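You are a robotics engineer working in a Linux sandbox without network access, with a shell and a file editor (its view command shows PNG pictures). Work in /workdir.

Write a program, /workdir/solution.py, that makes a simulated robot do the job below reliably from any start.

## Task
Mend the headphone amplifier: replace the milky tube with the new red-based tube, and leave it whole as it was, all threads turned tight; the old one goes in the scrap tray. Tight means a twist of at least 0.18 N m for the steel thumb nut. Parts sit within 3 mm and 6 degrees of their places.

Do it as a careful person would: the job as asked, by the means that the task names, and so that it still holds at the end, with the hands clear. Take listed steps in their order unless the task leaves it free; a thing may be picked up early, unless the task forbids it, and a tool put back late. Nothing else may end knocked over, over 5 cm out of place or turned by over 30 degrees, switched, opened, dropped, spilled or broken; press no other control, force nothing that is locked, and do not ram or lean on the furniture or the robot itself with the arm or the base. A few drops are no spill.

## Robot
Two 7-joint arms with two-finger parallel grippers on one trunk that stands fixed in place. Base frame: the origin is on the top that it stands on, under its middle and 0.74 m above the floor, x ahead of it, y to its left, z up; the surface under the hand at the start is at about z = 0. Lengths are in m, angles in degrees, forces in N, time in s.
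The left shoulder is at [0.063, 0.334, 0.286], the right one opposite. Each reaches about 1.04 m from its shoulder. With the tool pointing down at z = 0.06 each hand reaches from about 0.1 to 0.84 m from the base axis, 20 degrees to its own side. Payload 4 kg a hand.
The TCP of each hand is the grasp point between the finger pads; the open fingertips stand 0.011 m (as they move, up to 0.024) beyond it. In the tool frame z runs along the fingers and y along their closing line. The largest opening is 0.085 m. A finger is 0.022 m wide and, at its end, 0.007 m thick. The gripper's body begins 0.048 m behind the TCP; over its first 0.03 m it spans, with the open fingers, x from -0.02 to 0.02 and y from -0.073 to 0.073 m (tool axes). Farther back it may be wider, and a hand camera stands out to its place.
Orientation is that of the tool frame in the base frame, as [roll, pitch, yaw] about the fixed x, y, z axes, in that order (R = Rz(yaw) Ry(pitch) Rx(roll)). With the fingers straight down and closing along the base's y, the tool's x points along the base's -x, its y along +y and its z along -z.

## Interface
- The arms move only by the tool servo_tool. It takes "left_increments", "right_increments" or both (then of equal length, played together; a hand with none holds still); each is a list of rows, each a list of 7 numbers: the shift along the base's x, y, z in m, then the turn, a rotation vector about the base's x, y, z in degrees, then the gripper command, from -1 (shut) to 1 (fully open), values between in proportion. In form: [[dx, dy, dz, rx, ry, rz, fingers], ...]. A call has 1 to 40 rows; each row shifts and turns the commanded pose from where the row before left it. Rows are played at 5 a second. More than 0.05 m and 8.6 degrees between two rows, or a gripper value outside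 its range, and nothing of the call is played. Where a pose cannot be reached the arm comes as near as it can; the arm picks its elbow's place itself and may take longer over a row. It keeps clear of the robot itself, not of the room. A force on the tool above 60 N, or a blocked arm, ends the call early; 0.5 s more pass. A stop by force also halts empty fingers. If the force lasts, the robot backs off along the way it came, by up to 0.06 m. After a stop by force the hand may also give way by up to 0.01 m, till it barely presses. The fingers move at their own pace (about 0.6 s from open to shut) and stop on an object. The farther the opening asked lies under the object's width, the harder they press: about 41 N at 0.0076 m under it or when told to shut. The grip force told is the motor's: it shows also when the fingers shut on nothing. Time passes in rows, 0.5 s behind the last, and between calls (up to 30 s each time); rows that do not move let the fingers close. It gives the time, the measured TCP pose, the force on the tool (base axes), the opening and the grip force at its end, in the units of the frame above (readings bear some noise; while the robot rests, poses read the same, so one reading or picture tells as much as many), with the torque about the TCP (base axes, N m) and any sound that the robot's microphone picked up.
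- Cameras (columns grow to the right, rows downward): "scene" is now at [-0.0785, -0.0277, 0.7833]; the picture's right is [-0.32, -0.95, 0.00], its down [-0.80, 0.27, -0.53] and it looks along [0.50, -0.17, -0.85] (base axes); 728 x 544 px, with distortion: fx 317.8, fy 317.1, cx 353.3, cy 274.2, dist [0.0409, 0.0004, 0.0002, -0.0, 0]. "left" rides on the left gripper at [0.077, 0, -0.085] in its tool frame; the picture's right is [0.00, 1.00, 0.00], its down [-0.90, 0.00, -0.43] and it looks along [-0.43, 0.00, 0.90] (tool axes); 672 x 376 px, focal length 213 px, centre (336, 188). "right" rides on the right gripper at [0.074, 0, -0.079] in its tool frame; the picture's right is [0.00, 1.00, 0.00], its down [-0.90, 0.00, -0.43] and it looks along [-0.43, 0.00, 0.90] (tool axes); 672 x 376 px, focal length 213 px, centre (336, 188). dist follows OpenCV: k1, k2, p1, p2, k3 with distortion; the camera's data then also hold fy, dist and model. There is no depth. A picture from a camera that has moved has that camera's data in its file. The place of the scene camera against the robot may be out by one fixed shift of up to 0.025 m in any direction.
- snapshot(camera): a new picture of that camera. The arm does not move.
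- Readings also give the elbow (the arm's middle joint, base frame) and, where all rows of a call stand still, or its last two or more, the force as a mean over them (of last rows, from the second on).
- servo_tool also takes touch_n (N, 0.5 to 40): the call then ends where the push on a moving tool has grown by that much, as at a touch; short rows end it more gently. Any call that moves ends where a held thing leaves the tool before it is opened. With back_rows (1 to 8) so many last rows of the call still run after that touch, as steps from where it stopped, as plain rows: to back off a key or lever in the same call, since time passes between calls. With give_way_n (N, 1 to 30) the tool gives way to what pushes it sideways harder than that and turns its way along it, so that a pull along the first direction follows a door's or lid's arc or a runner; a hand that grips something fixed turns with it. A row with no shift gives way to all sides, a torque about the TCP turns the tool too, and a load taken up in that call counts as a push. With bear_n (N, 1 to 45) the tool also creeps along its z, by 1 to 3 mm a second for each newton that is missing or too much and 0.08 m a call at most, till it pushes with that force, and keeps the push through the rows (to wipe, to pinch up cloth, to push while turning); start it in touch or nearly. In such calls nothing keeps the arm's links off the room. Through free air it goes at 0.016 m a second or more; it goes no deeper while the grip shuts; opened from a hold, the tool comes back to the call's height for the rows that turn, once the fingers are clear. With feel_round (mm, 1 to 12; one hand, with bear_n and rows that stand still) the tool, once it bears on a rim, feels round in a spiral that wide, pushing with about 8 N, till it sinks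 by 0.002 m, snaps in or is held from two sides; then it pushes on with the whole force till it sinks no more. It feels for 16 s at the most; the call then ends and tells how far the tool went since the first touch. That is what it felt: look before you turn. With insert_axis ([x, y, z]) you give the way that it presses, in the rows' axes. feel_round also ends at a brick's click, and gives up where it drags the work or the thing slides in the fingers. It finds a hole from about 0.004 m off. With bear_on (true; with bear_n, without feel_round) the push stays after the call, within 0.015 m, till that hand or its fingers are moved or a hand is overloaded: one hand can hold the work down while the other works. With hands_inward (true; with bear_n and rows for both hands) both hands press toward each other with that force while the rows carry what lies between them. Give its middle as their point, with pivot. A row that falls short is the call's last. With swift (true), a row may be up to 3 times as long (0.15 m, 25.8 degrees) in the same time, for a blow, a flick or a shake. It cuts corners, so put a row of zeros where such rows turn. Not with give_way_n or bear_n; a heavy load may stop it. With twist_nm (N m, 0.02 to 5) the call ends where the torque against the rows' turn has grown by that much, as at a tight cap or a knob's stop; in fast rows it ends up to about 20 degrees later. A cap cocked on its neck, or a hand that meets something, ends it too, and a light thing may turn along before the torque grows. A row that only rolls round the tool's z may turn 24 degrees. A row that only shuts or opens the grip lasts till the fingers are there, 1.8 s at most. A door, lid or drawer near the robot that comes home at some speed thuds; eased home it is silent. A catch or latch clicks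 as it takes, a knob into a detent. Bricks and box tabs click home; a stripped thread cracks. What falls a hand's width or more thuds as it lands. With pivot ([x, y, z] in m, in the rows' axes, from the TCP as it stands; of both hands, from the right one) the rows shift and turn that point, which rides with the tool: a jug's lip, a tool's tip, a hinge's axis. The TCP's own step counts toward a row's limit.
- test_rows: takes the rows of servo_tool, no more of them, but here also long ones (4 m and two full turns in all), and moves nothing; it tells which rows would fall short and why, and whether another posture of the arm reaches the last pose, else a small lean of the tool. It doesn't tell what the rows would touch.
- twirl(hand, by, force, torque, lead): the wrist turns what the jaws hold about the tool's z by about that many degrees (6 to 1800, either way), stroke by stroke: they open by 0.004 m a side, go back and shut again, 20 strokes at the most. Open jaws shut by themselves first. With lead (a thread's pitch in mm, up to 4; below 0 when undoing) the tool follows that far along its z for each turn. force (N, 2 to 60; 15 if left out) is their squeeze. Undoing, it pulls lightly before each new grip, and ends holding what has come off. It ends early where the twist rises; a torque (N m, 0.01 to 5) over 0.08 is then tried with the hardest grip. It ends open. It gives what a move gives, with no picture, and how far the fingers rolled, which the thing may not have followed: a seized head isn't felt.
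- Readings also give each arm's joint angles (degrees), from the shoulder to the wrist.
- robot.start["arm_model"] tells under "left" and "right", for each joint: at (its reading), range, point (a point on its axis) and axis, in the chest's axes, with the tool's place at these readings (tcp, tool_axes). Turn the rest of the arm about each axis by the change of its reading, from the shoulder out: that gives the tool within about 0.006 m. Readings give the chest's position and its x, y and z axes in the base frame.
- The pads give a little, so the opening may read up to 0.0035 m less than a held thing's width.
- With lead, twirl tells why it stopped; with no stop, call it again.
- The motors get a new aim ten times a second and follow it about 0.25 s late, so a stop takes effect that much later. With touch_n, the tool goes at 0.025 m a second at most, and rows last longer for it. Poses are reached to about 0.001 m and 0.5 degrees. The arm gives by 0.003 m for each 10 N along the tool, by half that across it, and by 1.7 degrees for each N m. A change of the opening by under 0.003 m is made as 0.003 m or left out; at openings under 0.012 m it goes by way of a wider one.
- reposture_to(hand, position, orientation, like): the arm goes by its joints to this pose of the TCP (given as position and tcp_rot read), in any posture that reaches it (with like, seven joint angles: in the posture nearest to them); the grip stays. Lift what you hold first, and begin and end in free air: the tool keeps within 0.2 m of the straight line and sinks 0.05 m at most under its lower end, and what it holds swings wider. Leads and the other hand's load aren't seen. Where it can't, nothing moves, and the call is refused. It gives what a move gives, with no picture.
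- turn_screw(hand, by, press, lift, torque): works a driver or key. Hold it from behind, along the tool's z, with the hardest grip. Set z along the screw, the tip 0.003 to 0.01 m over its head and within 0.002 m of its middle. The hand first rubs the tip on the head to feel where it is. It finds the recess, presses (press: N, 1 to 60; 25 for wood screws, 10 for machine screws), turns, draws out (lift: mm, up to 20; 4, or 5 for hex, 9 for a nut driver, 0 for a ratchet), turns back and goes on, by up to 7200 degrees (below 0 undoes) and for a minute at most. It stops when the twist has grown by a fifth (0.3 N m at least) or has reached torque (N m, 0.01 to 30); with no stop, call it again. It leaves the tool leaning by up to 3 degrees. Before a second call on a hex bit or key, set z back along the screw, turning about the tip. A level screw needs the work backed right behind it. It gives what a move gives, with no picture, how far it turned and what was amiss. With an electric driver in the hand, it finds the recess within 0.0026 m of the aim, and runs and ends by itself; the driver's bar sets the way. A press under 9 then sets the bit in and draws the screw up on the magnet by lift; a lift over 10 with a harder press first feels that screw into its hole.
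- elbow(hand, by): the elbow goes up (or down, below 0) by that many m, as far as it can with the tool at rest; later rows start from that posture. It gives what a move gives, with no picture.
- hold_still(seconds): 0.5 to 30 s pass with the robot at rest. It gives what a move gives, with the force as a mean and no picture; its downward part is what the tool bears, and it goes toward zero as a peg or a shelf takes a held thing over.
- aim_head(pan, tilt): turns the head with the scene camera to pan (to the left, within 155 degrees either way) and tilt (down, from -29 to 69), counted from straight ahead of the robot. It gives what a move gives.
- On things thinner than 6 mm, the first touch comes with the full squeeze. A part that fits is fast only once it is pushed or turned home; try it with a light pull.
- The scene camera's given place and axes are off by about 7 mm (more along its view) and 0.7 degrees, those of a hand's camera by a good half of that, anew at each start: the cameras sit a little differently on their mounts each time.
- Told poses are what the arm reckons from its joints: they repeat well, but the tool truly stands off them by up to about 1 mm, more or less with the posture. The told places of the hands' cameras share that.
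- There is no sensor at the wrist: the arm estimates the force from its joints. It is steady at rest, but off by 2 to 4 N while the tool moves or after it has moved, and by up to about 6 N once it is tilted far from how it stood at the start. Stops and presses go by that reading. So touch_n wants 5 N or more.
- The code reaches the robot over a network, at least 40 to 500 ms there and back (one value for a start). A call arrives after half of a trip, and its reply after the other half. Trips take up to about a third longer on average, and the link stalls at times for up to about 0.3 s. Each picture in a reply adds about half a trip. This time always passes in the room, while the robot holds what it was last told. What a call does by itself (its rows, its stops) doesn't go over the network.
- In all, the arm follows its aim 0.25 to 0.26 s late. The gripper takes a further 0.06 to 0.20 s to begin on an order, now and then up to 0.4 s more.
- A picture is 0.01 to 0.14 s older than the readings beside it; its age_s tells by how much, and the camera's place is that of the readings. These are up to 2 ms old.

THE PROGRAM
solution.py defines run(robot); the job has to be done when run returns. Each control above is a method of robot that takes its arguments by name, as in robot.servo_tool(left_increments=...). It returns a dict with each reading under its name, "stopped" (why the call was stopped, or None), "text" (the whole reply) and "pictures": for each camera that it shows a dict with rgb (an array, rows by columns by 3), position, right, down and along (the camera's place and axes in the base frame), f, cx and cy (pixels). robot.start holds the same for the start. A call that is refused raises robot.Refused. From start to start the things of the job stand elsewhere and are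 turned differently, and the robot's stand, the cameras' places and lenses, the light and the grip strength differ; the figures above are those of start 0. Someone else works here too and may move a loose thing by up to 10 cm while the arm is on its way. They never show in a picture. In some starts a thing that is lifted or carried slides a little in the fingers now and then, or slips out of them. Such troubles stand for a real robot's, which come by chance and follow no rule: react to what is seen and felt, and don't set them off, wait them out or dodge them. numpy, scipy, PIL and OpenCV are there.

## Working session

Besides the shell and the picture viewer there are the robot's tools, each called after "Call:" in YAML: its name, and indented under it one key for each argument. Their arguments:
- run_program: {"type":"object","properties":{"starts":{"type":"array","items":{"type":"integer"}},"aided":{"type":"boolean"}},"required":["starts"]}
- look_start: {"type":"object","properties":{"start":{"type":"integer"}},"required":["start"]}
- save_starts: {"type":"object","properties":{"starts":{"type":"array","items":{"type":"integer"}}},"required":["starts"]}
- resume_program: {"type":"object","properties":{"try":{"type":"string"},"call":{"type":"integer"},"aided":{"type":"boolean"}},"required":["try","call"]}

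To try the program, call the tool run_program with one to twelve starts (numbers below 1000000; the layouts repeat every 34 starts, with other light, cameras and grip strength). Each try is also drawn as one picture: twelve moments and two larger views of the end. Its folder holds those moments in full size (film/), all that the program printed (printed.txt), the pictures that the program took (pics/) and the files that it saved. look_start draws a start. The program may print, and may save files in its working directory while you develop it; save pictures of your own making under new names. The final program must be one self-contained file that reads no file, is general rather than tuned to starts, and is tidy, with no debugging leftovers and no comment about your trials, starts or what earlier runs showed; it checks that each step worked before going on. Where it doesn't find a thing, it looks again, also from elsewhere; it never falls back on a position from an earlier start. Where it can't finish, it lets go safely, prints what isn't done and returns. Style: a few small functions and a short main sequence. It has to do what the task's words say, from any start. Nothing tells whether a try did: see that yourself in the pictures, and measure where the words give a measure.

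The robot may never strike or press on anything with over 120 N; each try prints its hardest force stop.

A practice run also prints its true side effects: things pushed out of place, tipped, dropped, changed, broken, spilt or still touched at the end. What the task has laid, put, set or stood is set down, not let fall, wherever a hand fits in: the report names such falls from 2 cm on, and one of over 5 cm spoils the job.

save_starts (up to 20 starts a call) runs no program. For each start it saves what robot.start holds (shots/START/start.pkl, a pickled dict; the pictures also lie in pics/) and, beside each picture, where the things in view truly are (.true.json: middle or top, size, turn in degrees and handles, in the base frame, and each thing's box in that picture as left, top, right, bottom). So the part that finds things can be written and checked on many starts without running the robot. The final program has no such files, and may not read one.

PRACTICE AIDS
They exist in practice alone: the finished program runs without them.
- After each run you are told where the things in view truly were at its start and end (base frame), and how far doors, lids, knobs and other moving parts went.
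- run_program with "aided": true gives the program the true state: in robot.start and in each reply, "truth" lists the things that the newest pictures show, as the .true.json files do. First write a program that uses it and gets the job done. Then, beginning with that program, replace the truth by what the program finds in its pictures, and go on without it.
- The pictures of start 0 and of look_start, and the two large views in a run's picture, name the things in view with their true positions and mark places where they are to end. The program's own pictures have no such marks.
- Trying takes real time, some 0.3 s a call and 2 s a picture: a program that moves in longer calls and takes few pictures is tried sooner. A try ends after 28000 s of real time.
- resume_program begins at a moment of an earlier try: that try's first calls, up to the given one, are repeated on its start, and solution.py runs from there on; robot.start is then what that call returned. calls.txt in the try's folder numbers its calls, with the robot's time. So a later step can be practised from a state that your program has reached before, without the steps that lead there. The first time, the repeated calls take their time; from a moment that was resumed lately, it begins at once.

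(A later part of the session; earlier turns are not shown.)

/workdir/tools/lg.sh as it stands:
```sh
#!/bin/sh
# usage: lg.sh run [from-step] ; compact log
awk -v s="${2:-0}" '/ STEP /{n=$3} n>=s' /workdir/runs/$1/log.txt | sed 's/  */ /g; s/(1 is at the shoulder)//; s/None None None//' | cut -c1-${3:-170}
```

Call:
run_program:
  starts: [6,9,10,24,30,27,29,22,18,26,31,32]
  aided: true

```text
start 6: the program ran to its end; ended at 205 s after 108 calls; force stops 0; side effects: none; picture: runs/036_start6/film.png
truly, at the start (base frame, m): tube shield middle [0.183, -0.1, 0.097], turned -90.0 degrees; tube cage middle [0.183, -0.1, 0.105], turned -90.0 degrees; red-based tube middle [0.153, -0.272, 0.024], turned -12.0 degrees; steel thumb nut middle [0.183, -0.028, 0.158], turned -90.0 degrees; steel thumb nut middle [0.183, -0.172, 0.158], turned -90.0 degrees; scrap top [0.175, 0.118, 0.014], turned -90.0 degrees; amp leaflet middle [0.52, -0.5, 0.133], turned -89.0 degrees; blue tape carton middle [0.565, 0.16, 0.009], turned -93.0 degrees; headphone amplifier middle [0.215, -0.1, 0.085], turned -90.0 degrees
truly, at the end (base frame, m): tube shield middle [0.183, -0.1, 0.097], turned -90.0 degrees; tube cage middle [0.183, -0.1, 0.105], turned -90.0 degrees; output tube middle [0.183, -0.058, 0.096], turned -90.0 degrees; output tube middle [0.183, -0.142, 0.096], turned -90.0 degrees; red-based tube middle [0.358, -0.034, 0.046], turned 20.0 degrees; steel thumb nut middle [0.183, -0.028, 0.158], turned -90.0 degrees; steel thumb nut middle [0.183, -0.172, 0.158], turned -90.0 degrees; scrap top [0.175, 0.118, 0.014], turned -90.0 degrees; yellow band t-shirt middle [0.273, -0.665, 0.035], its own corners (two of the hem, then the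 upper outer ends) [[0.193, -0.659, 0.002], [0.272, -0.639, 0.001], [0.291, -0.763, 0.001], [0.213, -0.592, 0.003]], the middle of its top edge [0.366, -0.717, 0.002], 18% lying open; blue patch plug middle [0.02, 0.607, 0.006], turned 0.0 degrees; small brown tray middle [0.098, -0.768, 0.009], turned -90.0 degrees; orange patch lead middle [0.07, 0.563, 0.003]; blue patch plug middle [-0.02, 0.607, 0.006], turned 0.0 degrees; blue patch lead middle [0.0, 0.507, 0.003]; orange patch plug middle [0.05, 0.463, 0.006], turned 0.0 degrees; orange cloth middle [0.31, 0.534, 0.018], its own corners [[0.297, 0.542, 0.001], [0.24, 0.448, 0.002], [0.333, 0.529, 0.003], [0.354, 0.663, -0.001]], 29% lying open
there is no way to move the new tube
the fingers missed the new tube
Not done: practice stop
end 4 cpu 53

start 9: the program ran to its end; ended at 160 s after 47 calls; force stops 0; side effects: none; picture: runs/036_start9/film.png
truly, at the start (base frame, m): tube shield middle [0.183, -0.1, 0.097], turned -90.0 degrees; tube cage middle [0.183, -0.1, 0.105], turned -90.0 degrees; red-based tube middle [0.122, -0.243, 0.021], turned 140.0 degrees; steel thumb nut middle [0.183, -0.028, 0.158], turned -90.0 degrees; steel thumb nut middle [0.183, -0.172, 0.158], turned -90.0 degrees; scrap top [0.175, 0.118, 0.014], turned -90.0 degrees; headphone amplifier middle [0.215, -0.1, 0.085], turned -90.0 degrees; blue tape carton middle [0.565, 0.16, 0.009], turned -93.0 degrees; amp leaflet middle [0.534, -0.557, 0.133], turned -93.0 degrees; black project board middle [0.26, -0.1, 0.011], turned -90.0 degrees
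truly, at the end (base frame, m): tube shield middle [0.183, -0.1, 0.097], turned -90.0 degrees; tube cage middle [0.183, -0.1, 0.105], turned -90.0 degrees; red-based tube middle [0.122, -0.243, 0.021], turned 140.0 degrees; steel thumb nut middle [0.183, -0.028, 0.158], turned -90.0 degrees; steel thumb nut middle [0.183, -0.172, 0.158], turned -90.0 degrees; scrap top [0.175, 0.118, 0.014], turned -90.0 degrees; yellow band t-shirt middle [0.273, -0.665, 0.035], its own corners (two of the hem, then the upper outer ends) [[0.193, -0.659, 0.002], [0.272, -0.639, 0.001], [0.291, -0.763, 0.001], [0.213, -0.592, 0.003]], the middle of its top edge [0.366, -0.717, 0.002], 18% lying open; blue patch plug middle [0.02, 0.607, 0.006], turned 0.0 degrees; small brown tray middle [0.098, -0.768, 0.009], turned -90.0 degrees; orange patch lead middle [0.07, 0.563, 0.003]; blue patch plug middle [-0.02, 0.607, 0.006], turned 0.0 degrees; blue patch lead middle [0.0, 0.507, 0.003]; orange patch plug middle [0.05, 0.463, 0.006], turned 0.0 degrees; orange cloth middle [0.31, 0.534, 0.018], its own corners [[0.297, 0.542, 0.001], [0.24, 0.448, 0.002], [0.333, 0.529, 0.003], [0.354, 0.663, -0.001]], 29% lying open; white patch lead middle [-0.07, 0.562, 0.003]; white patch plug middle [-0.05, 0.463, 0.006], turned 0.0 degrees
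there is no way to move the new tube
there is no way to move the new tube
there is no way to move the new tube
there is no way to move the new tube
there is no way to move the new tube
there is no way to move the new tube
there is no way to move the new tube
there is no way to move the new tube
there is no way to move the new tube
there is no way to move the new tube
Not done: the new tube could not be put on the mat
end 3 cpu 83

start 10: the program ran to its end; ended at 133 s after 47 calls; force stops 0; side effects: none; picture: runs/036_start10/film.png
truly, at the start (base frame, m): tube shield middle [0.233, 0.25, 0.097], turned -90.0 degrees; tube cage middle [0.233, 0.25, 0.105], turned -90.0 degrees; output tube middle [0.233, 0.292, 0.096], turned -90.0 degrees; output tube middle [0.233, 0.208, 0.096], turned -90.0 degrees; red-based tube middle [0.074, -0.073, 0.014], turned -141.0 degrees; steel thumb nut middle [0.233, 0.322, 0.158], turned -90.0 degrees; steel thumb nut middle [0.233, 0.178, 0.158], turned -90.0 degrees; scrap top [0.225, 0.468, 0.014], turned -90.0 degrees; headphone amplifier middle [0.265, 0.25, 0.085], turned -90.0 degrees; scrap tray middle [0.225, 0.468, 0.023], turned -90.0 degrees; black project board middle [0.31, 0.25, 0.011], turned -90.0 degrees; red tape carton middle [0.62, 0.67, 0.009], turned -86.0 degrees; amp leaflet middle [0.593, -0.15, 0.133], turned -90.0 degrees; blue tape carton middle [0.615, 0.51, 0.009], turned -93.0 degrees; orange cloth middle [0.36, 0.884, 0.018], its own corners [[0.347, 0.892, 0.001], [0.29, 0.798, 0.002], [0.383, 0.879, 0.003], [0.404, 1.013, -0.001]], 29% lying open
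truly, at the end (base frame, m): tube shield middle [0.233, 0.25, 0.097], turned -90.0 degrees; tube cage middle [0.233, 0.25, 0.105], turned -90.0 degrees; output tube middle [0.233, 0.208, 0.096], turned -90.0 degrees; red-based tube middle [0.362, -0.017, 0.046], turned -82.0 degrees; steel thumb nut middle [0.233, 0.322, 0.158], turned -90.0 degrees; steel thumb nut middle [0.233, 0.178, 0.158], turned -90.0 degrees; scrap top [0.225, 0.468, 0.014], turned -90.0 degrees; white patch plug middle [0.0, 0.813, 0.006], turned 0.0 degrees; scrap tray middle [0.225, 0.468, 0.023], turned -90.0 degrees; blue patch lead middle [0.05, 0.857, 0.003]; small brown tray middle [0.148, -0.418, 0.009], turned -90.0 degrees
Not done: practice stop
end 4 cpu 18

start 24: the program ran to its end; ended at 194 s after 87 calls; force stops 0; side effects: none; picture: runs/036_start24/film.png
truly, at the start (base frame, m): tube shield middle [0.183, -0.1, 0.097], turned -90.0 degrees; tube cage middle [0.183, -0.1, 0.105], turned -90.0 degrees; red-based tube middle [0.141, -0.248, 0.024], turned -157.0 degrees; steel thumb nut middle [0.183, -0.028, 0.158], turned -90.0 degrees; steel thumb nut middle [0.183, -0.172, 0.158], turned -90.0 degrees; scrap top [0.175, 0.118, 0.014], turned -90.0 degrees; amp leaflet middle [0.509, -0.506, 0.133], turned -90.0 degrees; headphone amplifier middle [0.215, -0.1, 0.085], turned -90.0 degrees; black project board middle [0.26, -0.1, 0.011], turned -90.0 degrees; blue tape carton middle [0.565, 0.16, 0.009], turned -93.0 degrees
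truly, at the end (base frame, m): tube shield middle [0.183, -0.1, 0.097], turned -90.0 degrees; tube cage middle [0.183, -0.1, 0.105], turned -90.0 degrees; red-based tube middle [0.141, -0.248, 0.024], turned -157.0 degrees; steel thumb nut middle [0.183, -0.028, 0.158], turned -90.0 degrees; steel thumb nut middle [0.183, -0.172, 0.158], turned -90.0 degrees; scrap top [0.175, 0.118, 0.014], turned -90.0 degrees; yellow band t-shirt middle [0.273, -0.665, 0.035], its own corners (two of the hem, then the upper outer ends) [[0.193, -0.659, 0.002], [0.272, -0.639, 0.001], [0.291, -0.763, 0.001], [0.213, -0.592, 0.003]], the middle of its top edge [0.366, -0.717, 0.002], 18% lying open; blue patch plug middle [0.02, 0.607, 0.006], turned 0.0 degrees; small brown tray middle [0.098, -0.768, 0.009], turned -90.0 degrees; orange patch lead middle [0.07, 0.563, 0.003]; blue patch plug middle [-0.02, 0.607, 0.006], turned 0.0 degrees; blue patch lead middle [0.0, 0.507, 0.003]; orange patch plug middle [0.05, 0.463, 0.006], turned 0.0 degrees; orange cloth middle [0.31, 0.534, 0.018], its own corners [[0.297, 0.542, 0.001], [0.24, 0.448, 0.002], [0.333, 0.529, 0.003], [0.354, 0.663, -0.001]], 29% lying open; white patch lead middle [-0.07, 0.562, 0.003]; white patch plug middle [-0.05, 0.463, 0.006], turned 0.0 degrees
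there is no way to move the new tube
there is no way to move the new tube
there is no way to move the new tube
there is no way to move the new tube
there is no way to move the new tube
there is no way to move the new tube
there is no way to move the new tube
there is no way to move the new tube
there is no way to move the new tube
there is no way to move the new tube
Not done: the new tube could not be put on the mat
end 3 cpu 134

start 30: the program ran to its end; ended at 144 s after 60 calls; force stops 0; side effects: none; picture: runs/036_start30/film.png
truly, at the start (base frame, m): tube shield middle [0.183, -0.1, 0.097], turned -90.0 degrees; tube cage middle [0.183, -0.1, 0.105], turned -90.0 degrees; red-based tube middle [0.084, -0.238, 0.014], turned 25.0 degrees; steel thumb nut middle [0.183, -0.028, 0.158], turned -90.0 degrees; steel thumb nut middle [0.183, -0.172, 0.158], turned -90.0 degrees; scrap top [0.175, 0.118, 0.014], turned -90.0 degrees; amp leaflet middle [0.542, -0.488, 0.133], turned -88.0 degrees; blue tape carton middle [0.565, 0.16, 0.009], turned -93.0 degrees; headphone amplifier middle [0.215, -0.1, 0.085], turned -90.0 degrees; yellow band t-shirt middle [0.273, -0.665, 0.035], its own corners (two of the hem, then the upper outer ends) [[0.193, -0.659, 0.002], [0.272, -0.639, 0.001], [0.291, -0.763, 0.001], [0.213, -0.592, 0.003]], the middle of its top edge [0.366, -0.717, 0.002], 18% lying open; black project board middle [0.26, -0.1, 0.011], turned -90.0 degrees
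truly, at the end (base frame, m): tube shield middle [0.183, -0.1, 0.097], turned -90.0 degrees; tube cage middle [0.183, -0.1, 0.105], turned -90.0 degrees; output tube middle [0.183, -0.058, 0.096], turned -90.0 degrees; output tube middle [0.183, -0.142, 0.096], turned -90.0 degrees; red-based tube middle [0.36, 0.115, 0.046], turned -12.0 degrees; steel thumb nut middle [0.183, -0.028, 0.158], turned -90.0 degrees; steel thumb nut middle [0.183, -0.172, 0.158], turned -90.0 degrees; scrap top [0.175, 0.118, 0.014], turned -90.0 degrees; yellow band t-shirt middle [0.273, -0.665, 0.035], its own corners (two of the hem, then the upper outer ends) [[0.193, -0.659, 0.002], [0.272, -0.639, 0.001], [0.291, -0.763, 0.001], [0.213, -0.592, 0.003]], the middle of its top edge [0.366, -0.717, 0.002], 18% lying open; blue patch plug middle [0.02, 0.607, 0.006], turned 0.0 degrees; small brown tray middle [0.098, -0.768, 0.009], turned -90.0 degrees; orange patch lead middle [0.07, 0.563, 0.003]; blue patch plug middle [-0.02, 0.607, 0.006], turned 0.0 degrees; purple patch lead middle [0.14, 0.508, 0.003]; orange patch plug middle [0.09, 0.463, 0.006], turned 0.0 degrees; blue patch lead middle [0.0, 0.507, 0.003]
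Not done: practice stop
end 4 cpu 19

start 27: the program ran to its end; ended at 177 s after 87 calls; force stops 0; side effects: none; picture: runs/036_start27/film.png
truly, at the start (base frame, m): tube shield middle [0.183, -0.1, 0.097], turned -90.0 degrees; tube cage middle [0.183, -0.1, 0.105], turned -90.0 degrees; red-based tube middle [0.092, -0.202, 0.014], turned -178.0 degrees; steel thumb nut middle [0.183, -0.028, 0.158], turned -90.0 degrees; steel thumb nut middle [0.183, -0.172, 0.158], turned -90.0 degrees; scrap top [0.175, 0.118, 0.014], turned -90.0 degrees; amp leaflet middle [0.519, -0.486, 0.133], turned -89.0 degrees; blue tape carton middle [0.565, 0.16, 0.009], turned -93.0 degrees; headphone amplifier middle [0.215, -0.1, 0.085], turned -90.0 degrees; black project board middle [0.26, -0.1, 0.011], turned -90.0 degrees
truly, at the end (base frame, m): tube shield middle [0.183, -0.1, 0.097], turned -90.0 degrees; tube cage middle [0.183, -0.1, 0.105], turned -90.0 degrees; output tube middle [0.183, -0.058, 0.096], turned -90.0 degrees; output tube middle [0.183, -0.142, 0.096], turned -90.0 degrees; red-based tube middle [0.359, 0.113, 0.046], turned 64.0 degrees; steel thumb nut middle [0.183, -0.028, 0.158], turned -90.0 degrees; steel thumb nut middle [0.183, -0.172, 0.158], turned -90.0 degrees; scrap top [0.175, 0.118, 0.014], turned -90.0 degrees; yellow band t-shirt middle [0.273, -0.665, 0.035], its own corners (two of the hem, then the upper outer ends) [[0.193, -0.659, 0.002], [0.272, -0.639, 0.001], [0.291, -0.763, 0.001], [0.213, -0.592, 0.003]], the middle of its top edge [0.366, -0.717, 0.002], 18% lying open; purple patch plug middle [0.16, 0.607, 0.006], turned 0.0 degrees; small brown tray middle [0.098, -0.768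, 0.009], turned -90.0 degrees; blue patch plug middle [0.02, 0.607, 0.006], turned 0.0 degrees; orange patch lead middle [0.07, 0.563, 0.003]; blue patch plug middle [-0.02, 0.607, 0.006], turned 0.0 degrees; purple patch lead middle [0.14, 0.508, 0.003]; orange patch plug middle [0.09, 0.463, 0.006], turned 0.0 degrees
the fingers missed the new tube
the fingers missed the new tube
Not done: practice stop
end 4 cpu 28

start 29: the program ran to its end; ended at 112 s after 40 calls; force stops 0; side effects: none; picture: runs/036_start29/film.png
truly, at the start (base frame, m): tube shield middle [0.183, -0.1, 0.097], turned -90.0 degrees; tube cage middle [0.183, -0.1, 0.105], turned -90.0 degrees; red-based tube middle [0.08, -0.219, 0.014], turned -118.0 degrees; steel thumb nut middle [0.183, -0.028, 0.158], turned -90.0 degrees; steel thumb nut middle [0.183, -0.172, 0.158], turned -90.0 degrees; scrap top [0.175, 0.118, 0.014], turned -90.0 degrees; amp leaflet middle [0.534, -0.446, 0.133], turned -89.0 degrees; headphone amplifier middle [0.215, -0.1, 0.085], turned -90.0 degrees; black project board middle [0.26, -0.1, 0.011], turned -90.0 degrees; blue tape carton middle [0.565, 0.16, 0.009], turned -93.0 degrees
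truly, at the end (base frame, m): tube shield middle [0.183, -0.1, 0.097], turned -90.0 degrees; tube cage middle [0.183, -0.1, 0.105], turned -90.0 degrees; output tube middle [0.183, -0.058, 0.096], turned -90.0 degrees; red-based tube middle [0.328, 0.071, 0.046], turned -6.0 degrees; steel thumb nut middle [0.183, -0.028, 0.158], turned -90.0 degrees; steel thumb nut middle [0.183, -0.172, 0.158], turned -90.0 degrees; scrap top [0.175, 0.118, 0.014], turned -90.0 degrees; yellow band t-shirt middle [0.273, -0.665, 0.035], its own corners (two of the hem, then the upper outer ends) [[0.193, -0.659, 0.002], [0.272, -0.639, 0.001], [0.291, -0.763, 0.001], [0.213, -0.592, 0.003]], the middle of its top edge [0.366, -0.717, 0.002], 18% lying open; small brown tray middle [0.098, -0.768, 0.009], turned -90.0 degrees; blue patch plug middle [0.02, 0.607, 0.006], turned 0.0 degrees; orange patch lead middle [0.07, 0.563, 0.003]; blue patch plug middle [-0.02, 0.607, 0.006], turned 0.0 degrees; blue patch lead middle [0.0, 0.507, 0.003]; orange patch plug middle [0.05, 0.463, 0.006], turned 0.0 degrees; orange cloth middle [0.31, 0.534, 0.018], its own corners [[0.297, 0.542, 0.001], [0.24, 0.448, 0.002], [0.333, 0.529, 0.003], [0.354, 0.663, -0.001]], 29% lying open; white patch lead middle [-0.07, 0.562, 0.003]
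Not done: practice stop
end 4 cpu 15

start 22: the program ran to its end; ended at 146 s after 60 calls; force stops 0; side effects: none; picture: runs/036_start22/film.png
truly, at the start (base frame, m): tube shield middle [0.183, -0.1, 0.097], turned -90.0 degrees; tube cage middle [0.183, -0.1, 0.105], turned -90.0 degrees; red-based tube middle [0.081, -0.186, 0.014], turned 83.0 degrees; steel thumb nut middle [0.183, -0.028, 0.158], turned -90.0 degrees; steel thumb nut middle [0.183, -0.172, 0.158], turned -90.0 degrees; scrap top [0.175, 0.118, 0.014], turned -90.0 degrees; amp leaflet middle [0.529, -0.43, 0.133], turned -95.0 degrees; yellow band t-shirt middle [0.273, -0.665, 0.035], its own corners (two of the hem, then the upper outer ends) [[0.193, -0.659, 0.002], [0.272, -0.639, 0.001], [0.291, -0.763, 0.001], [0.213, -0.592, 0.003]], the middle of its top edge [0.366, -0.717, 0.002], 18% lying open
truly, at the end (base frame, m): tube shield middle [0.183, -0.1, 0.097], turned -90.0 degrees; tube cage middle [0.183, -0.1, 0.105], turned -90.0 degrees; output tube middle [0.183, -0.058, 0.096], turned -90.0 degrees; red-based tube middle [0.357, 0.117, 0.046], turned 51.0 degrees; steel thumb nut middle [0.183, -0.028, 0.158], turned -90.0 degrees; steel thumb nut middle [0.183, -0.172, 0.158], turned -90.0 degrees; scrap top [0.175, 0.118, 0.014], turned -90.0 degrees; yellow band t-shirt middle [0.273, -0.665, 0.035], its own corners (two of the hem, then the upper outer ends) [[0.193, -0.659, 0.002], [0.272, -0.639, 0.001], [0.291, -0.763, 0.001], [0.213, -0.592, 0.003]], the middle of its top edge [0.366, -0.717, 0.002], 18% lying open; blue patch plug middle [0.02, 0.607, 0.006], turned 0.0 degrees; small brown tray middle [0.098, -0.768,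 0.009], turned -90.0 degrees; orange patch lead middle [0.07, 0.563, 0.003]; blue patch plug middle [-0.02, 0.607, 0.006], turned 0.0 degrees; blue patch lead middle [0.0, 0.507, 0.003]; orange cloth middle [0.31, 0.534, 0.018], its own corners [[0.297, 0.542, 0.001], [0.24, 0.448, 0.002], [0.333, 0.529, 0.003], [0.354, 0.663, -0.001]], 29% lying open; white patch lead middle [-0.07, 0.562, 0.003]; white patch plug middle [-0.05, 0.463, 0.006], turned 0.0 degrees
Not done: practice stop
end 4 cpu 17

start 18: the program ran to its end; ended at 187 s after 66 calls; force stops 0; side effects: none; picture: runs/036_start18/film.png
truly, at the start (base frame, m): tube shield middle [0.183, -0.1, 0.097], turned -90.0 degrees; tube cage middle [0.183, -0.1, 0.105], turned -90.0 degrees; output tube middle [0.183, -0.058, 0.096], turned -90.0 degrees; output tube middle [0.183, -0.142, 0.096], turned -90.0 degrees; red-based tube middle [0.129, -0.488, 0.014], turned -117.0 degrees; steel thumb nut middle [0.183, -0.028, 0.158], turned -90.0 degrees; steel thumb nut middle [0.183, -0.172, 0.158], turned -90.0 degrees; scrap top [0.175, 0.118, 0.014], turned -90.0 degrees; blue tape carton middle [0.565, 0.16, 0.009], turned -93.0 degrees; headphone amplifier middle [0.215, -0.1, 0.085], turned -90.0 degrees; black project board middle [0.26, -0.1, 0.011], turned -90.0 degrees; amp leaflet middle [0.519, -0.566, 0.133], turned -91.0 degrees
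truly, at the end (base frame, m): tube shield middle [0.183, -0.1, 0.097], turned -90.0 degrees; tube cage middle [0.183, -0.1, 0.105], turned -90.0 degrees; output tube middle [0.183, -0.058, 0.096], turned -90.0 degrees; output tube middle [0.183, -0.142, 0.096], turned -90.0 degrees; red-based tube middle [0.329, -0.035, 0.046], turned 9.0 degrees; steel thumb nut middle [0.183, -0.028, 0.158], turned -90.0 degrees; steel thumb nut middle [0.183, -0.172, 0.158], turned -90.0 degrees; scrap top [0.175, 0.118, 0.014], turned -90.0 degrees; yellow band t-shirt middle [0.273, -0.665, 0.035], its own corners (two of the hem, then the upper outer ends) [[0.193, -0.659, 0.002], [0.272, -0.639, 0.001], [0.291, -0.763, 0.001], [0.213, -0.592, 0.003]], the middle of its top edge [0.366, -0.717, 0.002], 18% lying open; small brown tray middle [0.098, -0.768, 0.009], turned -90.0 degrees; blue patch plug middle [0.02, 0.607, 0.006], turned 0.0 degrees; orange patch lead middle [0.07, 0.563, 0.003]; blue patch plug middle [-0.02, 0.607, 0.006], turned 0.0 degrees; blue patch lead middle [0.0, 0.507, 0.003]; orange patch plug middle [0.05, 0.463, 0.006], turned 0.0 degrees; orange cloth middle [0.31, 0.534, 0.018], its own corners [[0.297, 0.542, 0.001], [0.24, 0.448, 0.002], [0.333, 0.529, 0.003], [0.354, 0.663, -0.001]], 29% lying open
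Not done: practice stop
end 4 cpu 35

start 26: the program ran to its end; ended at 183 s after 69 calls; force stops 0; side effects: none; picture: runs/036_start26/film.png
truly, at the start (base frame, m): tube shield middle [0.183, -0.1, 0.097], turned -90.0 degrees; tube cage middle [0.183, -0.1, 0.105], turned -90.0 degrees; red-based tube middle [0.173, -0.459, 0.014], turned 95.0 degrees; steel thumb nut middle [0.183, -0.028, 0.158], turned -90.0 degrees; steel thumb nut middle [0.183, -0.172, 0.158], turned -90.0 degrees; scrap top [0.175, 0.118, 0.014], turned -90.0 degrees; headphone amplifier middle [0.215, -0.1, 0.085], turned -90.0 degrees; blue tape carton middle [0.565, 0.16, 0.009], turned -93.0 degrees; black project board middle [0.26, -0.1, 0.011], turned -90.0 degrees; amp leaflet middle [0.527, -0.574, 0.133], turned -92.0 degrees
truly, at the end (base frame, m): tube shield middle [0.183, -0.1, 0.097], turned -90.0 degrees; tube cage middle [0.183, -0.1, 0.105], turned -90.0 degrees; output tube middle [0.183, -0.058, 0.096], turned -90.0 degrees; red-based tube middle [0.359, 0.116, 0.046], turned 176.0 degrees; steel thumb nut middle [0.183, -0.028, 0.158], turned -90.0 degrees; steel thumb nut middle [0.183, -0.172, 0.158], turned -90.0 degrees; scrap top [0.175, 0.118, 0.014], turned -90.0 degrees; yellow band t-shirt middle [0.273, -0.665, 0.035], its own corners (two of the hem, then the upper outer ends) [[0.193, -0.659, 0.002], [0.272, -0.639, 0.001], [0.291, -0.763, 0.001], [0.213, -0.592, 0.003]], the middle of its top edge [0.366, -0.717, 0.002], 18% lying open; blue patch plug middle [0.02, 0.607, 0.006], turned 0.0 degrees; small brown tray middle [0.098, -0.768, 0.009], turned -90.0 degrees; orange patch lead middle [0.07, 0.563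, 0.003]; blue patch plug middle [-0.02, 0.607, 0.006], turned 0.0 degrees; blue patch lead middle [0.0, 0.507, 0.003]; orange patch plug middle [0.05, 0.463, 0.006], turned 0.0 degrees; orange cloth middle [0.31, 0.534, 0.018], its own corners [[0.297, 0.542, 0.001], [0.24, 0.448, 0.002], [0.333, 0.529, 0.003], [0.354, 0.663, -0.001]], 29% lying open; white patch lead middle [-0.07, 0.562, 0.003]
Not done: practice stop
end 4 cpu 18

start 31: the program ran to its end; ended at 127 s after 42 calls; force stops 0; side effects: none; picture: runs/036_start31/film.png
truly, at the start (base frame, m): tube shield middle [0.183, -0.1, 0.097], turned -90.0 degrees; tube cage middle [0.183, -0.1, 0.105], turned -90.0 degrees; red-based tube middle [0.191, -0.249, 0.024], turned 62.0 degrees; steel thumb nut middle [0.183, -0.028, 0.158], turned -90.0 degrees; steel thumb nut middle [0.183, -0.172, 0.158], turned -90.0 degrees; scrap top [0.175, 0.118, 0.014], turned -90.0 degrees; amp leaflet middle [0.518, -0.481, 0.133], turned -91.0 degrees; blue tape carton middle [0.565, 0.16, 0.009], turned -93.0 degrees
truly, at the end (base frame, m): tube shield middle [0.183, -0.1, 0.097], turned -90.0 degrees; tube cage middle [0.183, -0.1, 0.105], turned -90.0 degrees; red-based tube middle [0.328, 0.07, 0.046], turned -38.0 degrees; steel thumb nut middle [0.183, -0.028, 0.158], turned -90.0 degrees; steel thumb nut middle [0.183, -0.172, 0.158], turned -90.0 degrees; scrap top [0.175, 0.118, 0.014], turned -90.0 degrees; yellow band t-shirt middle [0.273, -0.665, 0.035], its own corners (two of the hem, then the upper outer ends) [[0.193, -0.659, 0.002], [0.272, -0.639, 0.001], [0.291, -0.763, 0.001], [0.213, -0.592, 0.003]], the middle of its top edge [0.366, -0.717,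 0.002], 18% lying open; blue patch plug middle [0.02, 0.607, 0.006], turned 0.0 degrees; small brown tray middle [0.098, -0.768, 0.009], turned -90.0 degrees; orange patch lead middle [0.07, 0.563, 0.003]; blue patch plug middle [-0.02, 0.607, 0.006], turned 0.0 degrees; blue patch lead middle [0.0, 0.507, 0.003]; orange patch plug middle [0.05, 0.463, 0.006], turned 0.0 degrees; orange cloth middle [0.31, 0.534, 0.018], its own corners [[0.297, 0.542, 0.001], [0.24, 0.448, 0.002], [0.333, 0.529, 0.003], [0.354, 0.663, -0.001]], 29% lying open; white patch lead middle [-0.07, 0.562, 0.003]; white patch plug middle [-0.05, 0.463, 0.006], turned 0.0 degrees
Not done: practice stop
end 4 cpu 14

start 32: the program ran to its end; ended at 148 s after 61 calls; force stops 0; side effects: none; picture: runs/036_start32/film.png
truly, at the start (base frame, m): tube shield middle [0.183, -0.1, 0.097], turned -90.0 degrees; tube cage middle [0.183, -0.1, 0.105], turned -90.0 degrees; red-based tube middle [0.207, -0.248, 0.024], turned 170.0 degrees; steel thumb nut middle [0.183, -0.028, 0.158], turned -90.0 degrees; steel thumb nut middle [0.183, -0.172, 0.158], turned -90.0 degrees; scrap top [0.175, 0.118, 0.014], turned -90.0 degrees; amp leaflet middle [0.531, -0.508, 0.133], turned -92.0 degrees; blue tape carton middle [0.565, 0.16, 0.009], turned -93.0 degrees; yellow band t-shirt middle [0.273, -0.665, 0.035], its own corners (two of the hem, then the upper outer ends) [[0.193, -0.659, 0.002], [0.272, -0.639, 0.001], [0.291, -0.763, 0.001], [0.213, -0.592, 0.003]], the middle of its top edge [0.366, -0.717, 0.002], 18% lying open; headphone amplifier middle [0.215, -0.1, 0.085], turned -90.0 degrees; red tape carton middle [0.57, 0.32, 0.009], turned -86.0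 degrees; black project board middle [0.26, -0.1, 0.011], turned -90.0 degrees
truly, at the end (base frame, m): tube shield middle [0.183, -0.1, 0.097], turned -90.0 degrees; tube cage middle [0.183, -0.1, 0.105], turned -90.0 degrees; output tube middle [0.183, -0.058, 0.096], turned -90.0 degrees; red-based tube middle [0.359, 0.116, 0.046], turned 49.0 degrees; steel thumb nut middle [0.183, -0.028, 0.158], turned -90.0 degrees; steel thumb nut middle [0.183, -0.172, 0.158], turned -90.0 degrees; scrap top [0.175, 0.118, 0.014], turned -90.0 degrees; yellow band t-shirt middle [0.273, -0.665, 0.035], its own corners (two of the hem, then the upper outer ends) [[0.193, -0.659, 0.002], [0.272, -0.639, 0.001], [0.291, -0.763, 0.001], [0.213, -0.592, 0.003]], the middle of its top edge [0.366, -0.717, 0.002], 18% lying open; small brown tray middle [0.098, -0.768, 0.009], turned -90.0 degrees; blue patch plug middle [0.02, 0.607, 0.006], turned 0.0 degrees; orange patch lead middle [0.07, 0.563, 0.003]; blue patch plug middle [-0.02, 0.607, 0.006], turned 0.0 degrees; blue patch lead middle [0.0, 0.507, 0.003]; orange patch plug middle [0.05, 0.463, 0.006], turned 0.0 degrees; orange cloth middle [0.31, 0.534, 0.018], its own corners [[0.297, 0.542, 0.001], [0.24, 0.448, 0.002], [0.333, 0.529, 0.003], [0.354, 0.663, -0.001]], 29% lying open; white patch lead middle [-0.07, 0.562, 0.003]
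Not done: practice stop
end 4 cpu 17
```

```bash
cd /workdir; for s in 6 27; do tools/lg.sh 036_start$s 3 170 | grep -v "None"; echo; done; for s in 9 24; do tools/lg.sh 036_start$s 2 170 | head -16;  grep -c '!' runs/036_start$s/log.txt; done; grep -h "plan.*hold" runs/036_start{10,30,29,22,18,26,31,32}/log.txt | sed 's/  */ /g' | cut -c1-150
```

```text
[54] STEP 3 transfer new tube
[54] ! test_rows ['left hand would fall short: row 3, 4, 5, 6, 7 (row 3: the arm would meet the other arm; short by 0.005 m and 21.0 degrees; another posture of the arm r
[54] ! test_rows ['left hand would fall short: row 3, 4, 5 (row 3: the arm would meet the other arm; short by 0.005 m and 21.0 degrees; another posture of the arm reaches
[54] ! test_rows ['left hand would fall short: row 3, 4, 5, 6, 7 (row 3: the arm would meet the other arm; short by 0.006 m and 22.0 degrees; another posture of the arm r
[54] ! test_rows ['left hand would fall short: row 3, 4, 5 (row 3: the arm would meet the other arm; short by 0.006 m and 22.0 degrees; another posture of the arm reaches
[54] ! test_rows ['left hand would fall short: row 3, 4, 5, 6, 7 (row 3: the arm would meet the other arm; short by 0.001 m and 4.0 degrees; another posture of the arm re
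[54] ! test_rows ['left hand would fall short: row 3, 4, 5 (row 3: the arm would meet the other arm; short by 0.001 m and 4.0 degrees; no clear posture reaches the last p
[54] ! test_rows ['left hand would fall short: row 3, 4, 5, 6 (row 3: the arm would meet the other arm; short by 0.001 m and 3.0 degrees; another posture of the arm reach
[54] ! test_rows ['left hand would fall short: row 3, 4, 5 (row 3: the arm would meet the other arm; short by 0.001 m and 3.0 degrees; another posture of the arm reaches 
[54] ! test_rows ['left hand would fall short: row 3, 4 (row 3: the arm would meet the other arm; short by 0.013 m and 31.0 degrees; no clear posture reaches the last pos
[54] ! test_rows ['left hand would fall short: row 3, 4, 5 (row 3: the arm would meet the other arm; short by 0.01 m and 30.0 degrees; another posture of the arm reaches 
[54] ! test_rows ['left hand would fall short: row 3, 4 (row 3: the arm would meet the other arm; short by 0.01 m and 30.0 degrees; another posture of the arm reaches the
[54] ! test_rows ['left hand would fall short: row 3, 4, 5, 6, 7 (row 3: the arm would meet the other arm; short by 0.005 m and 21.0 degrees; another posture of the arm r
[54] ! test_rows ['left hand would fall short: row 3, 4, 5 (row 3: the arm would meet the other arm; short by 0.005 m and 21.0 degrees; another posture of the arm reaches
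[54] ! test_rows ['left hand would fall short: row 3, 4, 5, 6, 7 (row 3: the arm would meet the other arm; short by 0.006 m and 22.0 degrees; another posture of the arm r
[54] ! test_rows ['left hand would fall short: row 3, 4, 5 (row 3: the arm would meet the other arm; short by 0.006 m and 22.0 degrees; another posture of the arm reaches
[54] ! test_rows ['left hand would fall short: row 3, 4, 5, 6, 7 (row 3: the arm would meet the other arm; short by 0.001 m and 4.0 degrees; another posture of the arm re
[54] ! test_rows ['left hand would fall short: row 3, 4, 5 (row 3: the arm would meet the other arm; short by 0.001 m and 4.0 degrees; no clear posture reaches the last p
[54] ! test_rows ['left hand would fall short: row 3, 4, 5, 6 (row 3: the arm would meet the other arm; short by 0.001 m and 3.0 degrees; another posture of the arm reach
[54] ! test_rows ['left hand would fall short: row 3, 4, 5 (row 3: the arm would meet the other arm; short by 0.001 m and 3.0 degrees; another posture of the arm reaches 
[54] ! test_rows ['left hand would fall short: row 3, 4 (row 3: the arm would meet the other arm; short by 0.013 m and 31.0 degrees; no clear posture reaches the last pos
[54] ! test_rows ['left hand would fall short: row 3, 4, 5 (row 3: the arm would meet the other arm; short by 0.01 m and 30.0 degrees; another posture of the arm reaches 
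[54] ! test_rows ['left hand would fall short: row 3, 4 (row 3: the arm would meet the other arm; short by 0.01 m and 30.0 degrees; another posture of the arm reaches the
[54] PRINT Trying again: there is no way to move the new tube
[54] #9 tube 0.65 136.6 -31.5 24.6 / -178 89 -177 err [-1. 0.2 -0.2] tilt 92
[54] #9 tube 0.62 136.6 -31.5 24.6 / -177 89 -175 err [-0.3 0.2 -0.1] tilt 92
[77] #10 tube 0.48 136.5 -31.2 24.6 / 179 89 -179 err [-0.3 0.3 -0.2] tilt 92
[77] #10 tube 0.54 136.7 -32.3 24.5 / -180 89 -175 err [ 0.4 0.2 -0.2] tilt 92
[77] ! test_rows ['left hand would fall short: row 3, 4, 5, 6 (row 3: the arm would meet the other arm; short by 0.003 m and 6.0 degrees; another posture of the arm reach
[77] ! test_rows ['left hand would fall short: row 3, 4, 5 (row 3: the arm would meet the other arm; short by 0.003 m and 6.0 degrees; another posture of the arm reaches 
[77] ! test_rows ['left hand would fall short: row 4, 5 (row 4: the arm would meet the other arm; short by 0.019 m and 41.0 degrees; another posture of the arm reaches th
[77] plan left new tube laid_on_the_mat 0.85 -215.8 142.3 24.0 / -30 90 0 hold -17.9 6.1 22.2 / -110 -70 -90 cpu 2.4
[86] #11 tube 0.50 135.8 -32.0 24.6 / -179 89 -175 err [-0.1 1.1 -0.1] tilt 92
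[86] #11 tube 0.49 135.7 -31.0 24.6 / 180 89 180 err [-1.2 1.1 -0.1] tilt 92
[93] PRINT Trying again: the fingers missed the new tube
[93] #12 tube 0.34 136.0 -31.1 24.6 / -176 89 -175 err [ 1.3 1.8 -0.1] tilt 92
[93] #12 tube 0.30 138.2 -30.2 24.7 / 178 89 175 err [-0.2 -0.4 -0.1] tilt 92
[100] #13 tube 0.48 138.0 -30.9 24.5 / -180 89 -179 err [ 1.4 -0.2 -0.2] tilt 92
[100] #13 tube 0.49 138.1 -30.5 24.5 / -180 89 180 err [ 1. -0.3 -0.2] tilt 92
[100] plan left new tube laid_on_the_mat 0.85 -215.8 142.3 24.0 / -30 90 0 hold -17.9 6.1 35.2 / -110 -70 -90 cpu 2.7
[110] #14 tube 0.50 136.8 -30.5 24.6 / -180 89 179 err [ 0.7 1. -0.1] tilt 92
[110] #14 tube 0.51 136.8 -29.3 24.6 / -180 89 175 err [-0.7 1.1 -0.1] tilt 92
[118] took 0.0288 39.1 q [ 69. 67. -10. 46. -7. 80. 38.] F [ 1.4 1.1 -0.4]
[135] push True from -215.6 142.2 113.3 / 47 90 77 to -216.0 142.2 23.8 / -103 90 -73 F [-0.3 0.7 -0.8]
[135] let go new tube -216.0 142.2 23.8 / -103 90 -73 F [-0.3 0.7 -0.8] w 0.0288
[138] #15 tube 0.23 -216.2 144.4 24.5 / 179 89 -150 err [ 2.3 2.3 -0.2] tilt 92
[138] #15 tube 0.49 -217.5 150.8 24.6 / -179 89 -165 err [-0.8 -0.3 -0.1] tilt 92
[143] #16 tube 0.47 -218.1 150.4 24.6 / -180 89 -166 err [-1.5 0.3 -0.1] tilt 92
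[143] #16 tube 0.46 -216.9 150.3 24.6 / -179 89 -165 err [-1.2 -0.8 -0.1] tilt 92
[143] plan left new tube on_the_mat 0.85 -65.0 175.0 10.0 / 0 0 -60 hold -13.0 0.0 30.9 / 180 -50 0 cpu 15.6
[163] #17 tube 0.44 -216.9 151.5 24.5 / 180 89 -167 err [-0.3 -0.9 -0.2] tilt 92
[163] #17 tube 0.44 -216.7 151.5 24.6 / -179 89 -165 err [-0.1 -1.1 -0.1] tilt 92
[169] took 0.0284 37.4 q [55. 57. 3. 85. 14. 77. 16.] F [-0.9 0.2 -1.6]
[186] push True from -64.8 174.3 99.8 / -0 0 -60 to -65.5 175.2 10.2 / -0 0 -60 F [2.3 1.2 1.2]
[186] let go new tube -65.5 175.2 10.2 / -0 0 -60 F [2.3 1.2 1.2] w 0.0284
[188] #18 tube 0.60 -66.2 174.9 10.0 / 0 0 90 err [-0.9 1. -0.5]
[188] plan left cage on_the_mat 0 -185.0 160.0 10.0 / 0 0 -0 hold 0.0 0.0 86.0 / 180 0 0 
[188] PRINT Not done: practice stop

[52] STEP 3 transfer new tube
[52] plan left new tube laid_on_the_mat 0.85 -184.9 124.5 24.0 / -90 90 0 hold -16.2 -4.2 16.8 / 61 -67 131 cpu 2.5
[60] #9 tube 0.57 66.8 -91.5 14.6 / -179 89 -177 err [-0.5 -0.2 -0.2] tilt 92
[60] #9 tube 0.58 66.8 -91.2 14.6 / 180 89 -180 err [-0.6 -0.2 -0.1] tilt 92
[67] PRINT Trying again: the fingers missed the new tube
[67] #10 tube 0.38 69.2 -94.7 14.5 / 175 89 -177 err [-1.7 -0.3 -0.2] tilt 92
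[67] #10 tube 0.42 70.0 -95.4 14.6 / 179 89 -170 err [-0.2 -0.8 -0.1] tilt 92
[72] #11 tube 0.62 70.3 -96.2 14.5 / -179 89 -169 err [-1.6 -1.1 -0.2] tilt 92
[72] #11 tube 0.61 70.6 -96.9 14.6 / -177 89 -165 err [-0.9 -1.2 -0.1] tilt 92
[72] plan left new tube laid_on_the_mat 0.85 -175.7 125.7 24.0 / -105 90 0 hold -13.5 -1.2 16.6 / 55 -65 128 cpu 2.9
[80] #12 tube 0.58 69.8 -95.9 14.6 / 179 89 -170 err [-0.7 -0.6 -0.2] tilt 92
[80] #12 tube 0.58 69.8 -95.8 14.6 / 179 89 -170 err [-0.7 -0.6 -0.1] tilt 92
[87] PRINT Trying again: the fingers missed the new tube
[87] #13 tube 0.31 72.7 -97.5 14.5 / 176 89 -170 err [-3.5 -0. -0.2] tilt 92
[87] #13 tube 0.33 74.4 -99.0 14.6 / 180 89 -160 err [-1.4 -0.6 -0.1] tilt 92
[92] #14 tube 0.52 74.6 -99.7 14.6 / 180 89 -160 err [-2.1 -0.8 -0.2] tilt 92
[92] #14 tube 0.51 74.5 -99.8 14.6 / 180 89 -160 err [-2.2 -0.8 -0.2] tilt 92
[92] plan left new tube laid_on_the_mat 0.85 -150.7 150.9 24.0 / -165 90 0 hold -13.9 -2.7 38.5 / -36 54 -31 cpu 2.1
[104] #15 tube 0.60 73.5 -98.6 14.6 / 178 89 -160 err [-0.1 0.6 -0.1] tilt 92
[104] #15 tube 0.60 73.4 -98.4 14.5 / 179 89 -160 err [-0.2 0.6 -0.2] tilt 92
[112] took 0.0256 39.3 q [ 95. 45. -4. 109. 78. 25. 59.] F [ 0.3 -0.4 0.4]
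[114] slide servo_tool new tube [-2. -4. 0.] tilt 90 z 0.039
[122] slide servo_tool new tube [ 3. 1. -0.] tilt 89 z 0.243
[130] push True from -149.6 150.9 113.3 / -40 90 125 to -151.0 151.3 24.5 / -131 90 34 F [ 0.3 -0.1 0.2]
[130] let go new tube -151.0 151.3 24.5 / -131 90 34 F [ 0.3 -0.1 0.2] w 0.0256
[132] #16 tube 0.26 -151.6 156.2 24.5 / -176 89 -15 err [ 3.3 -2.2 -0.2] tilt 92
[132] #16 tube 0.60 -152.3 166.5 24.4 / 179 89 5 err [-1.7 0. -0.3] tilt 92
[136] #17 tube 0.52 -153.2 165.9 24.5 / 179 89 7 err [-2.8 1. -0.2] tilt 92
[136] #17 tube 0.52 -153.1 165.5 24.5 / 179 89 5 err [-2.3 1. -0.2] tilt 92
[136] plan left new tube on_the_mat 0.85 -215.0 175.0 10.0 / 0 0 -90 hold -16.7 -2.9 43.6 / 180 58 -170 cpu 1.3
[142] #18 tube 0.72 -152.5 166.4 24.6 / -180 89 6 err [-1.3 0.3 -0.1] tilt 92
[142] #18 tube 0.72 -152.6 166.3 24.6 / 179 89 5 err [-1.3 0.4 -0.1] tilt 92
[148] took 0.0279 32.6 q [-14. 47. -35. 130. -52. 12. 122.] F [0.3 0.7 0. ]
[161] push True from -215.4 175.0 99.2 / 0 -0 -90 to -214.4 175.1 11.1 / 0 -0 -90 F [0.8 0. 1.2]
[161] let go new tube -214.4 175.1 11.1 / 0 -0 -90 F [0.8 0. 1.2] w 0.0275
[164] #19 tube 0.45 -212.8 177.5 10.0 / 0 0 90 err [ 1.5 -0.8 -0.5]
[164] plan left cage on_the_mat 0 115.0 160.0 10.0 / 0 0 0 hold 0.0 0.0 86.0 / 180 0 0 
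[164] PRINT Not done: practice stop

[51] STEP 2 find_new_tube
[51] #7 tube 0.58 127.7 -31.1 31.6 / -180 75 120 err [ 0.2 -1.9 1.5] tilt 108
[51] #7 tube 0.22 147.2 -61.5 0.0 / 0 0 90 err [-0.4 -4.5 14.5] tilt 108
[58] #8 tube 0.58 127.9 -30.9 31.1 / -179 75 120 err [-0.1 -1.5 1. ] tilt 108
[58] #8 tube 0.59 128.7 -30.4 31.1 / -180 75 115 err [-0.5 -0.3 0.9] tilt 108
[58] #8 tube 0.22 142.0 -60.0 0.0 / 0 0 90 err [ 1.1 0.8 14.5] tilt 108
[58] STEP 3 transfer new tube
[58] plan left new tube on_the_mat 0.85 None 
[58] plan right new tube on_the_mat 0.85 None 
[58] plan left new tube laid_on_the_mat 0.85 None cpu 1.4
[58] plan right new tube laid_on_the_mat 0.85 None cpu 1.4
[58] plan left new tube on_the_mat 0.97 None 
[58] plan right new tube on_the_mat 0.97 None 
[58] plan left new tube laid_on_the_mat 0.97 None cpu 1.2
[58] plan right new tube laid_on_the_mat 0.97 None cpu 1.1
[58] PRINT Trying again: there is no way to move the new tube
0
[45] STEP 2 find_new_tube
[45] #7 tube 0.54 114.4 -49.9 24.6 / -179 89 -165 err [ 0.4 -1.2 -0.2] tilt 92
[51] #8 tube 0.65 113.8 -50.2 24.6 / -178 89 -166 err [-0.9 -0.9 -0.1] tilt 92
[51] #8 tube 0.55 114.8 -51.4 24.6 / -177 89 -160 err [ 0.8 -1.1 -0.1] tilt 92
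[51] #8 tube 0.20 137.3 -52.3 10.0 / 0 0 90 err [-10.7 10.2 21.5] tilt 92
[51] STEP 3 transfer new tube
[51] plan left new tube on_the_mat 0.85 None 
[51] plan right new tube on_the_mat 0.85 None 
[51] ! test_rows ['left hand would fall short: row 4, 5 (row 4: the arm would meet the other arm; short by 0.021 m and 39.0 degrees; another posture of the arm reaches th
[51] plan left new tube laid_on_the_mat 0.85 None cpu 3.2
[51] plan right new tube laid_on_the_mat 0.85 None 
[51] plan left new tube on_the_mat 0.97 None 
[51] plan right new tube on_the_mat 0.97 None 
[51] plan left new tube laid_on_the_mat 0.97 None cpu 3.2
[51] plan right new tube laid_on_the_mat 0.97 None cpu 1.1
[51] PRINT Trying again: there is no way to move the new tube
1
[73] plan left new tube on_the_mat 0.85 265.0 130.0 10.0 / 0 0 150 hold -13.0 0.0 56.9 / 180 -50 0 cpu 5.5
[123] plan right cage on_the_mat 0 175.0 55.0 10.0 / 0 0 -90 hold 0.0 0.0 86.0 / 180 0 180 
[52] plan left new tube laid_on_the_mat 0.85 -182.2 129.3 24.0 / -120 90 0 hold -13.5 0.0 16.4 / 0 75 0 cpu 2.9
[99] plan left new tube on_the_mat 0.85 -215.0 175.0 10.0 / 0 0 -90 hold -16.7 -2.9 56.6 / 180 58 -170 cpu 1.3
[130] plan left cage on_the_mat 0 115.0 160.0 10.0 / 0 0 -0 hold 0.0 0.0 86.0 / 180 0 0 
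[55] plan left new tube on_the_mat 0.85 -170.0 145.0 10.0 / 0 0 -30 hold -13.6 0.0 54.5 / 180 58 180 cpu 1.7
[98] plan left cage on_the_mat 0 115.0 160.0 10.0 / 0 0 0 hold 0.0 0.0 86.0 / 180 0 0 
[52] plan left new tube laid_on_the_mat 0.85 -150.7 150.8 24.0 / -165 90 0 hold -13.5 0.0 42.4 / 0 75 0 cpu 1.5
[94] plan left new tube on_the_mat 0.85 -215.0 175.0 10.0 / 0 0 -30 hold -16.7 -2.9 56.6 / 180 58 -170 cpu 1.4
[131] plan left cage on_the_mat 0 115.0 160.0 10.0 / 0 0 0 hold 0.0 0.0 86.0 / 180 0 0 
[67] plan right new tube laid_on_the_mat 0.85 -230.7 142.2 24.0 / -30 90 0 hold -12.0 0.0 21.0 / 0 45 0 cpu 1.3
[127] plan left new tube on_the_mat 0.85 -65.0 145.0 10.0 / 0 0 -60 hold -13.0 0.0 56.9 / 180 -50 0 cpu 18.0
[174] plan left cage on_the_mat 0 -185.0 160.0 10.0 / 0 0 0 hold 0.0 0.0 86.0 / 180 0 0 
[94] plan left new tube laid_on_the_mat 0.85 -154.2 142.4 24.0 / -150 90 0 hold -17.1 -6.2 37.6 / -39 58 -24 cpu 1.6
[132] plan left new tube on_the_mat 0.85 -215.0 175.0 10.0 / 0 0 -30 hold -16.7 -2.9 56.6 / 180 58 -170 cpu 1.6
[169] plan left cage on_the_mat 0 115.0 160.0 10.0 / 0 0 0 hold 0.0 0.0 86.0 / 180 0 0 
[70] plan right new tube on_the_mat 0.85 -170.0 145.0 10.0 / 0 0 -120 hold -17.5 -3.1 57.1 / 180 -58 10 
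[119] plan left cage on_the_mat 0 115.0 160.0 10.0 / 0 0 0 hold 0.0 0.0 86.0 / 180 0 0 
[54] plan left new tube laid_on_the_mat 0.85 -150.7 151.0 24.0 / -165 90 0 hold -13.5 0.0 42.4 / 0 75 0 cpu 1.5
[94] plan left new tube on_the_mat 0.85 -215.0 175.0 10.0 / 0 0 -30 hold -16.7 -2.9 56.6 / 180 58 -170 cpu 1.2
[133] plan left cage on_the_mat 0 115.0 160.0 10.0 / 0 0 -0 hold 0.0 0.0 86.0 / 180 0 0 
```

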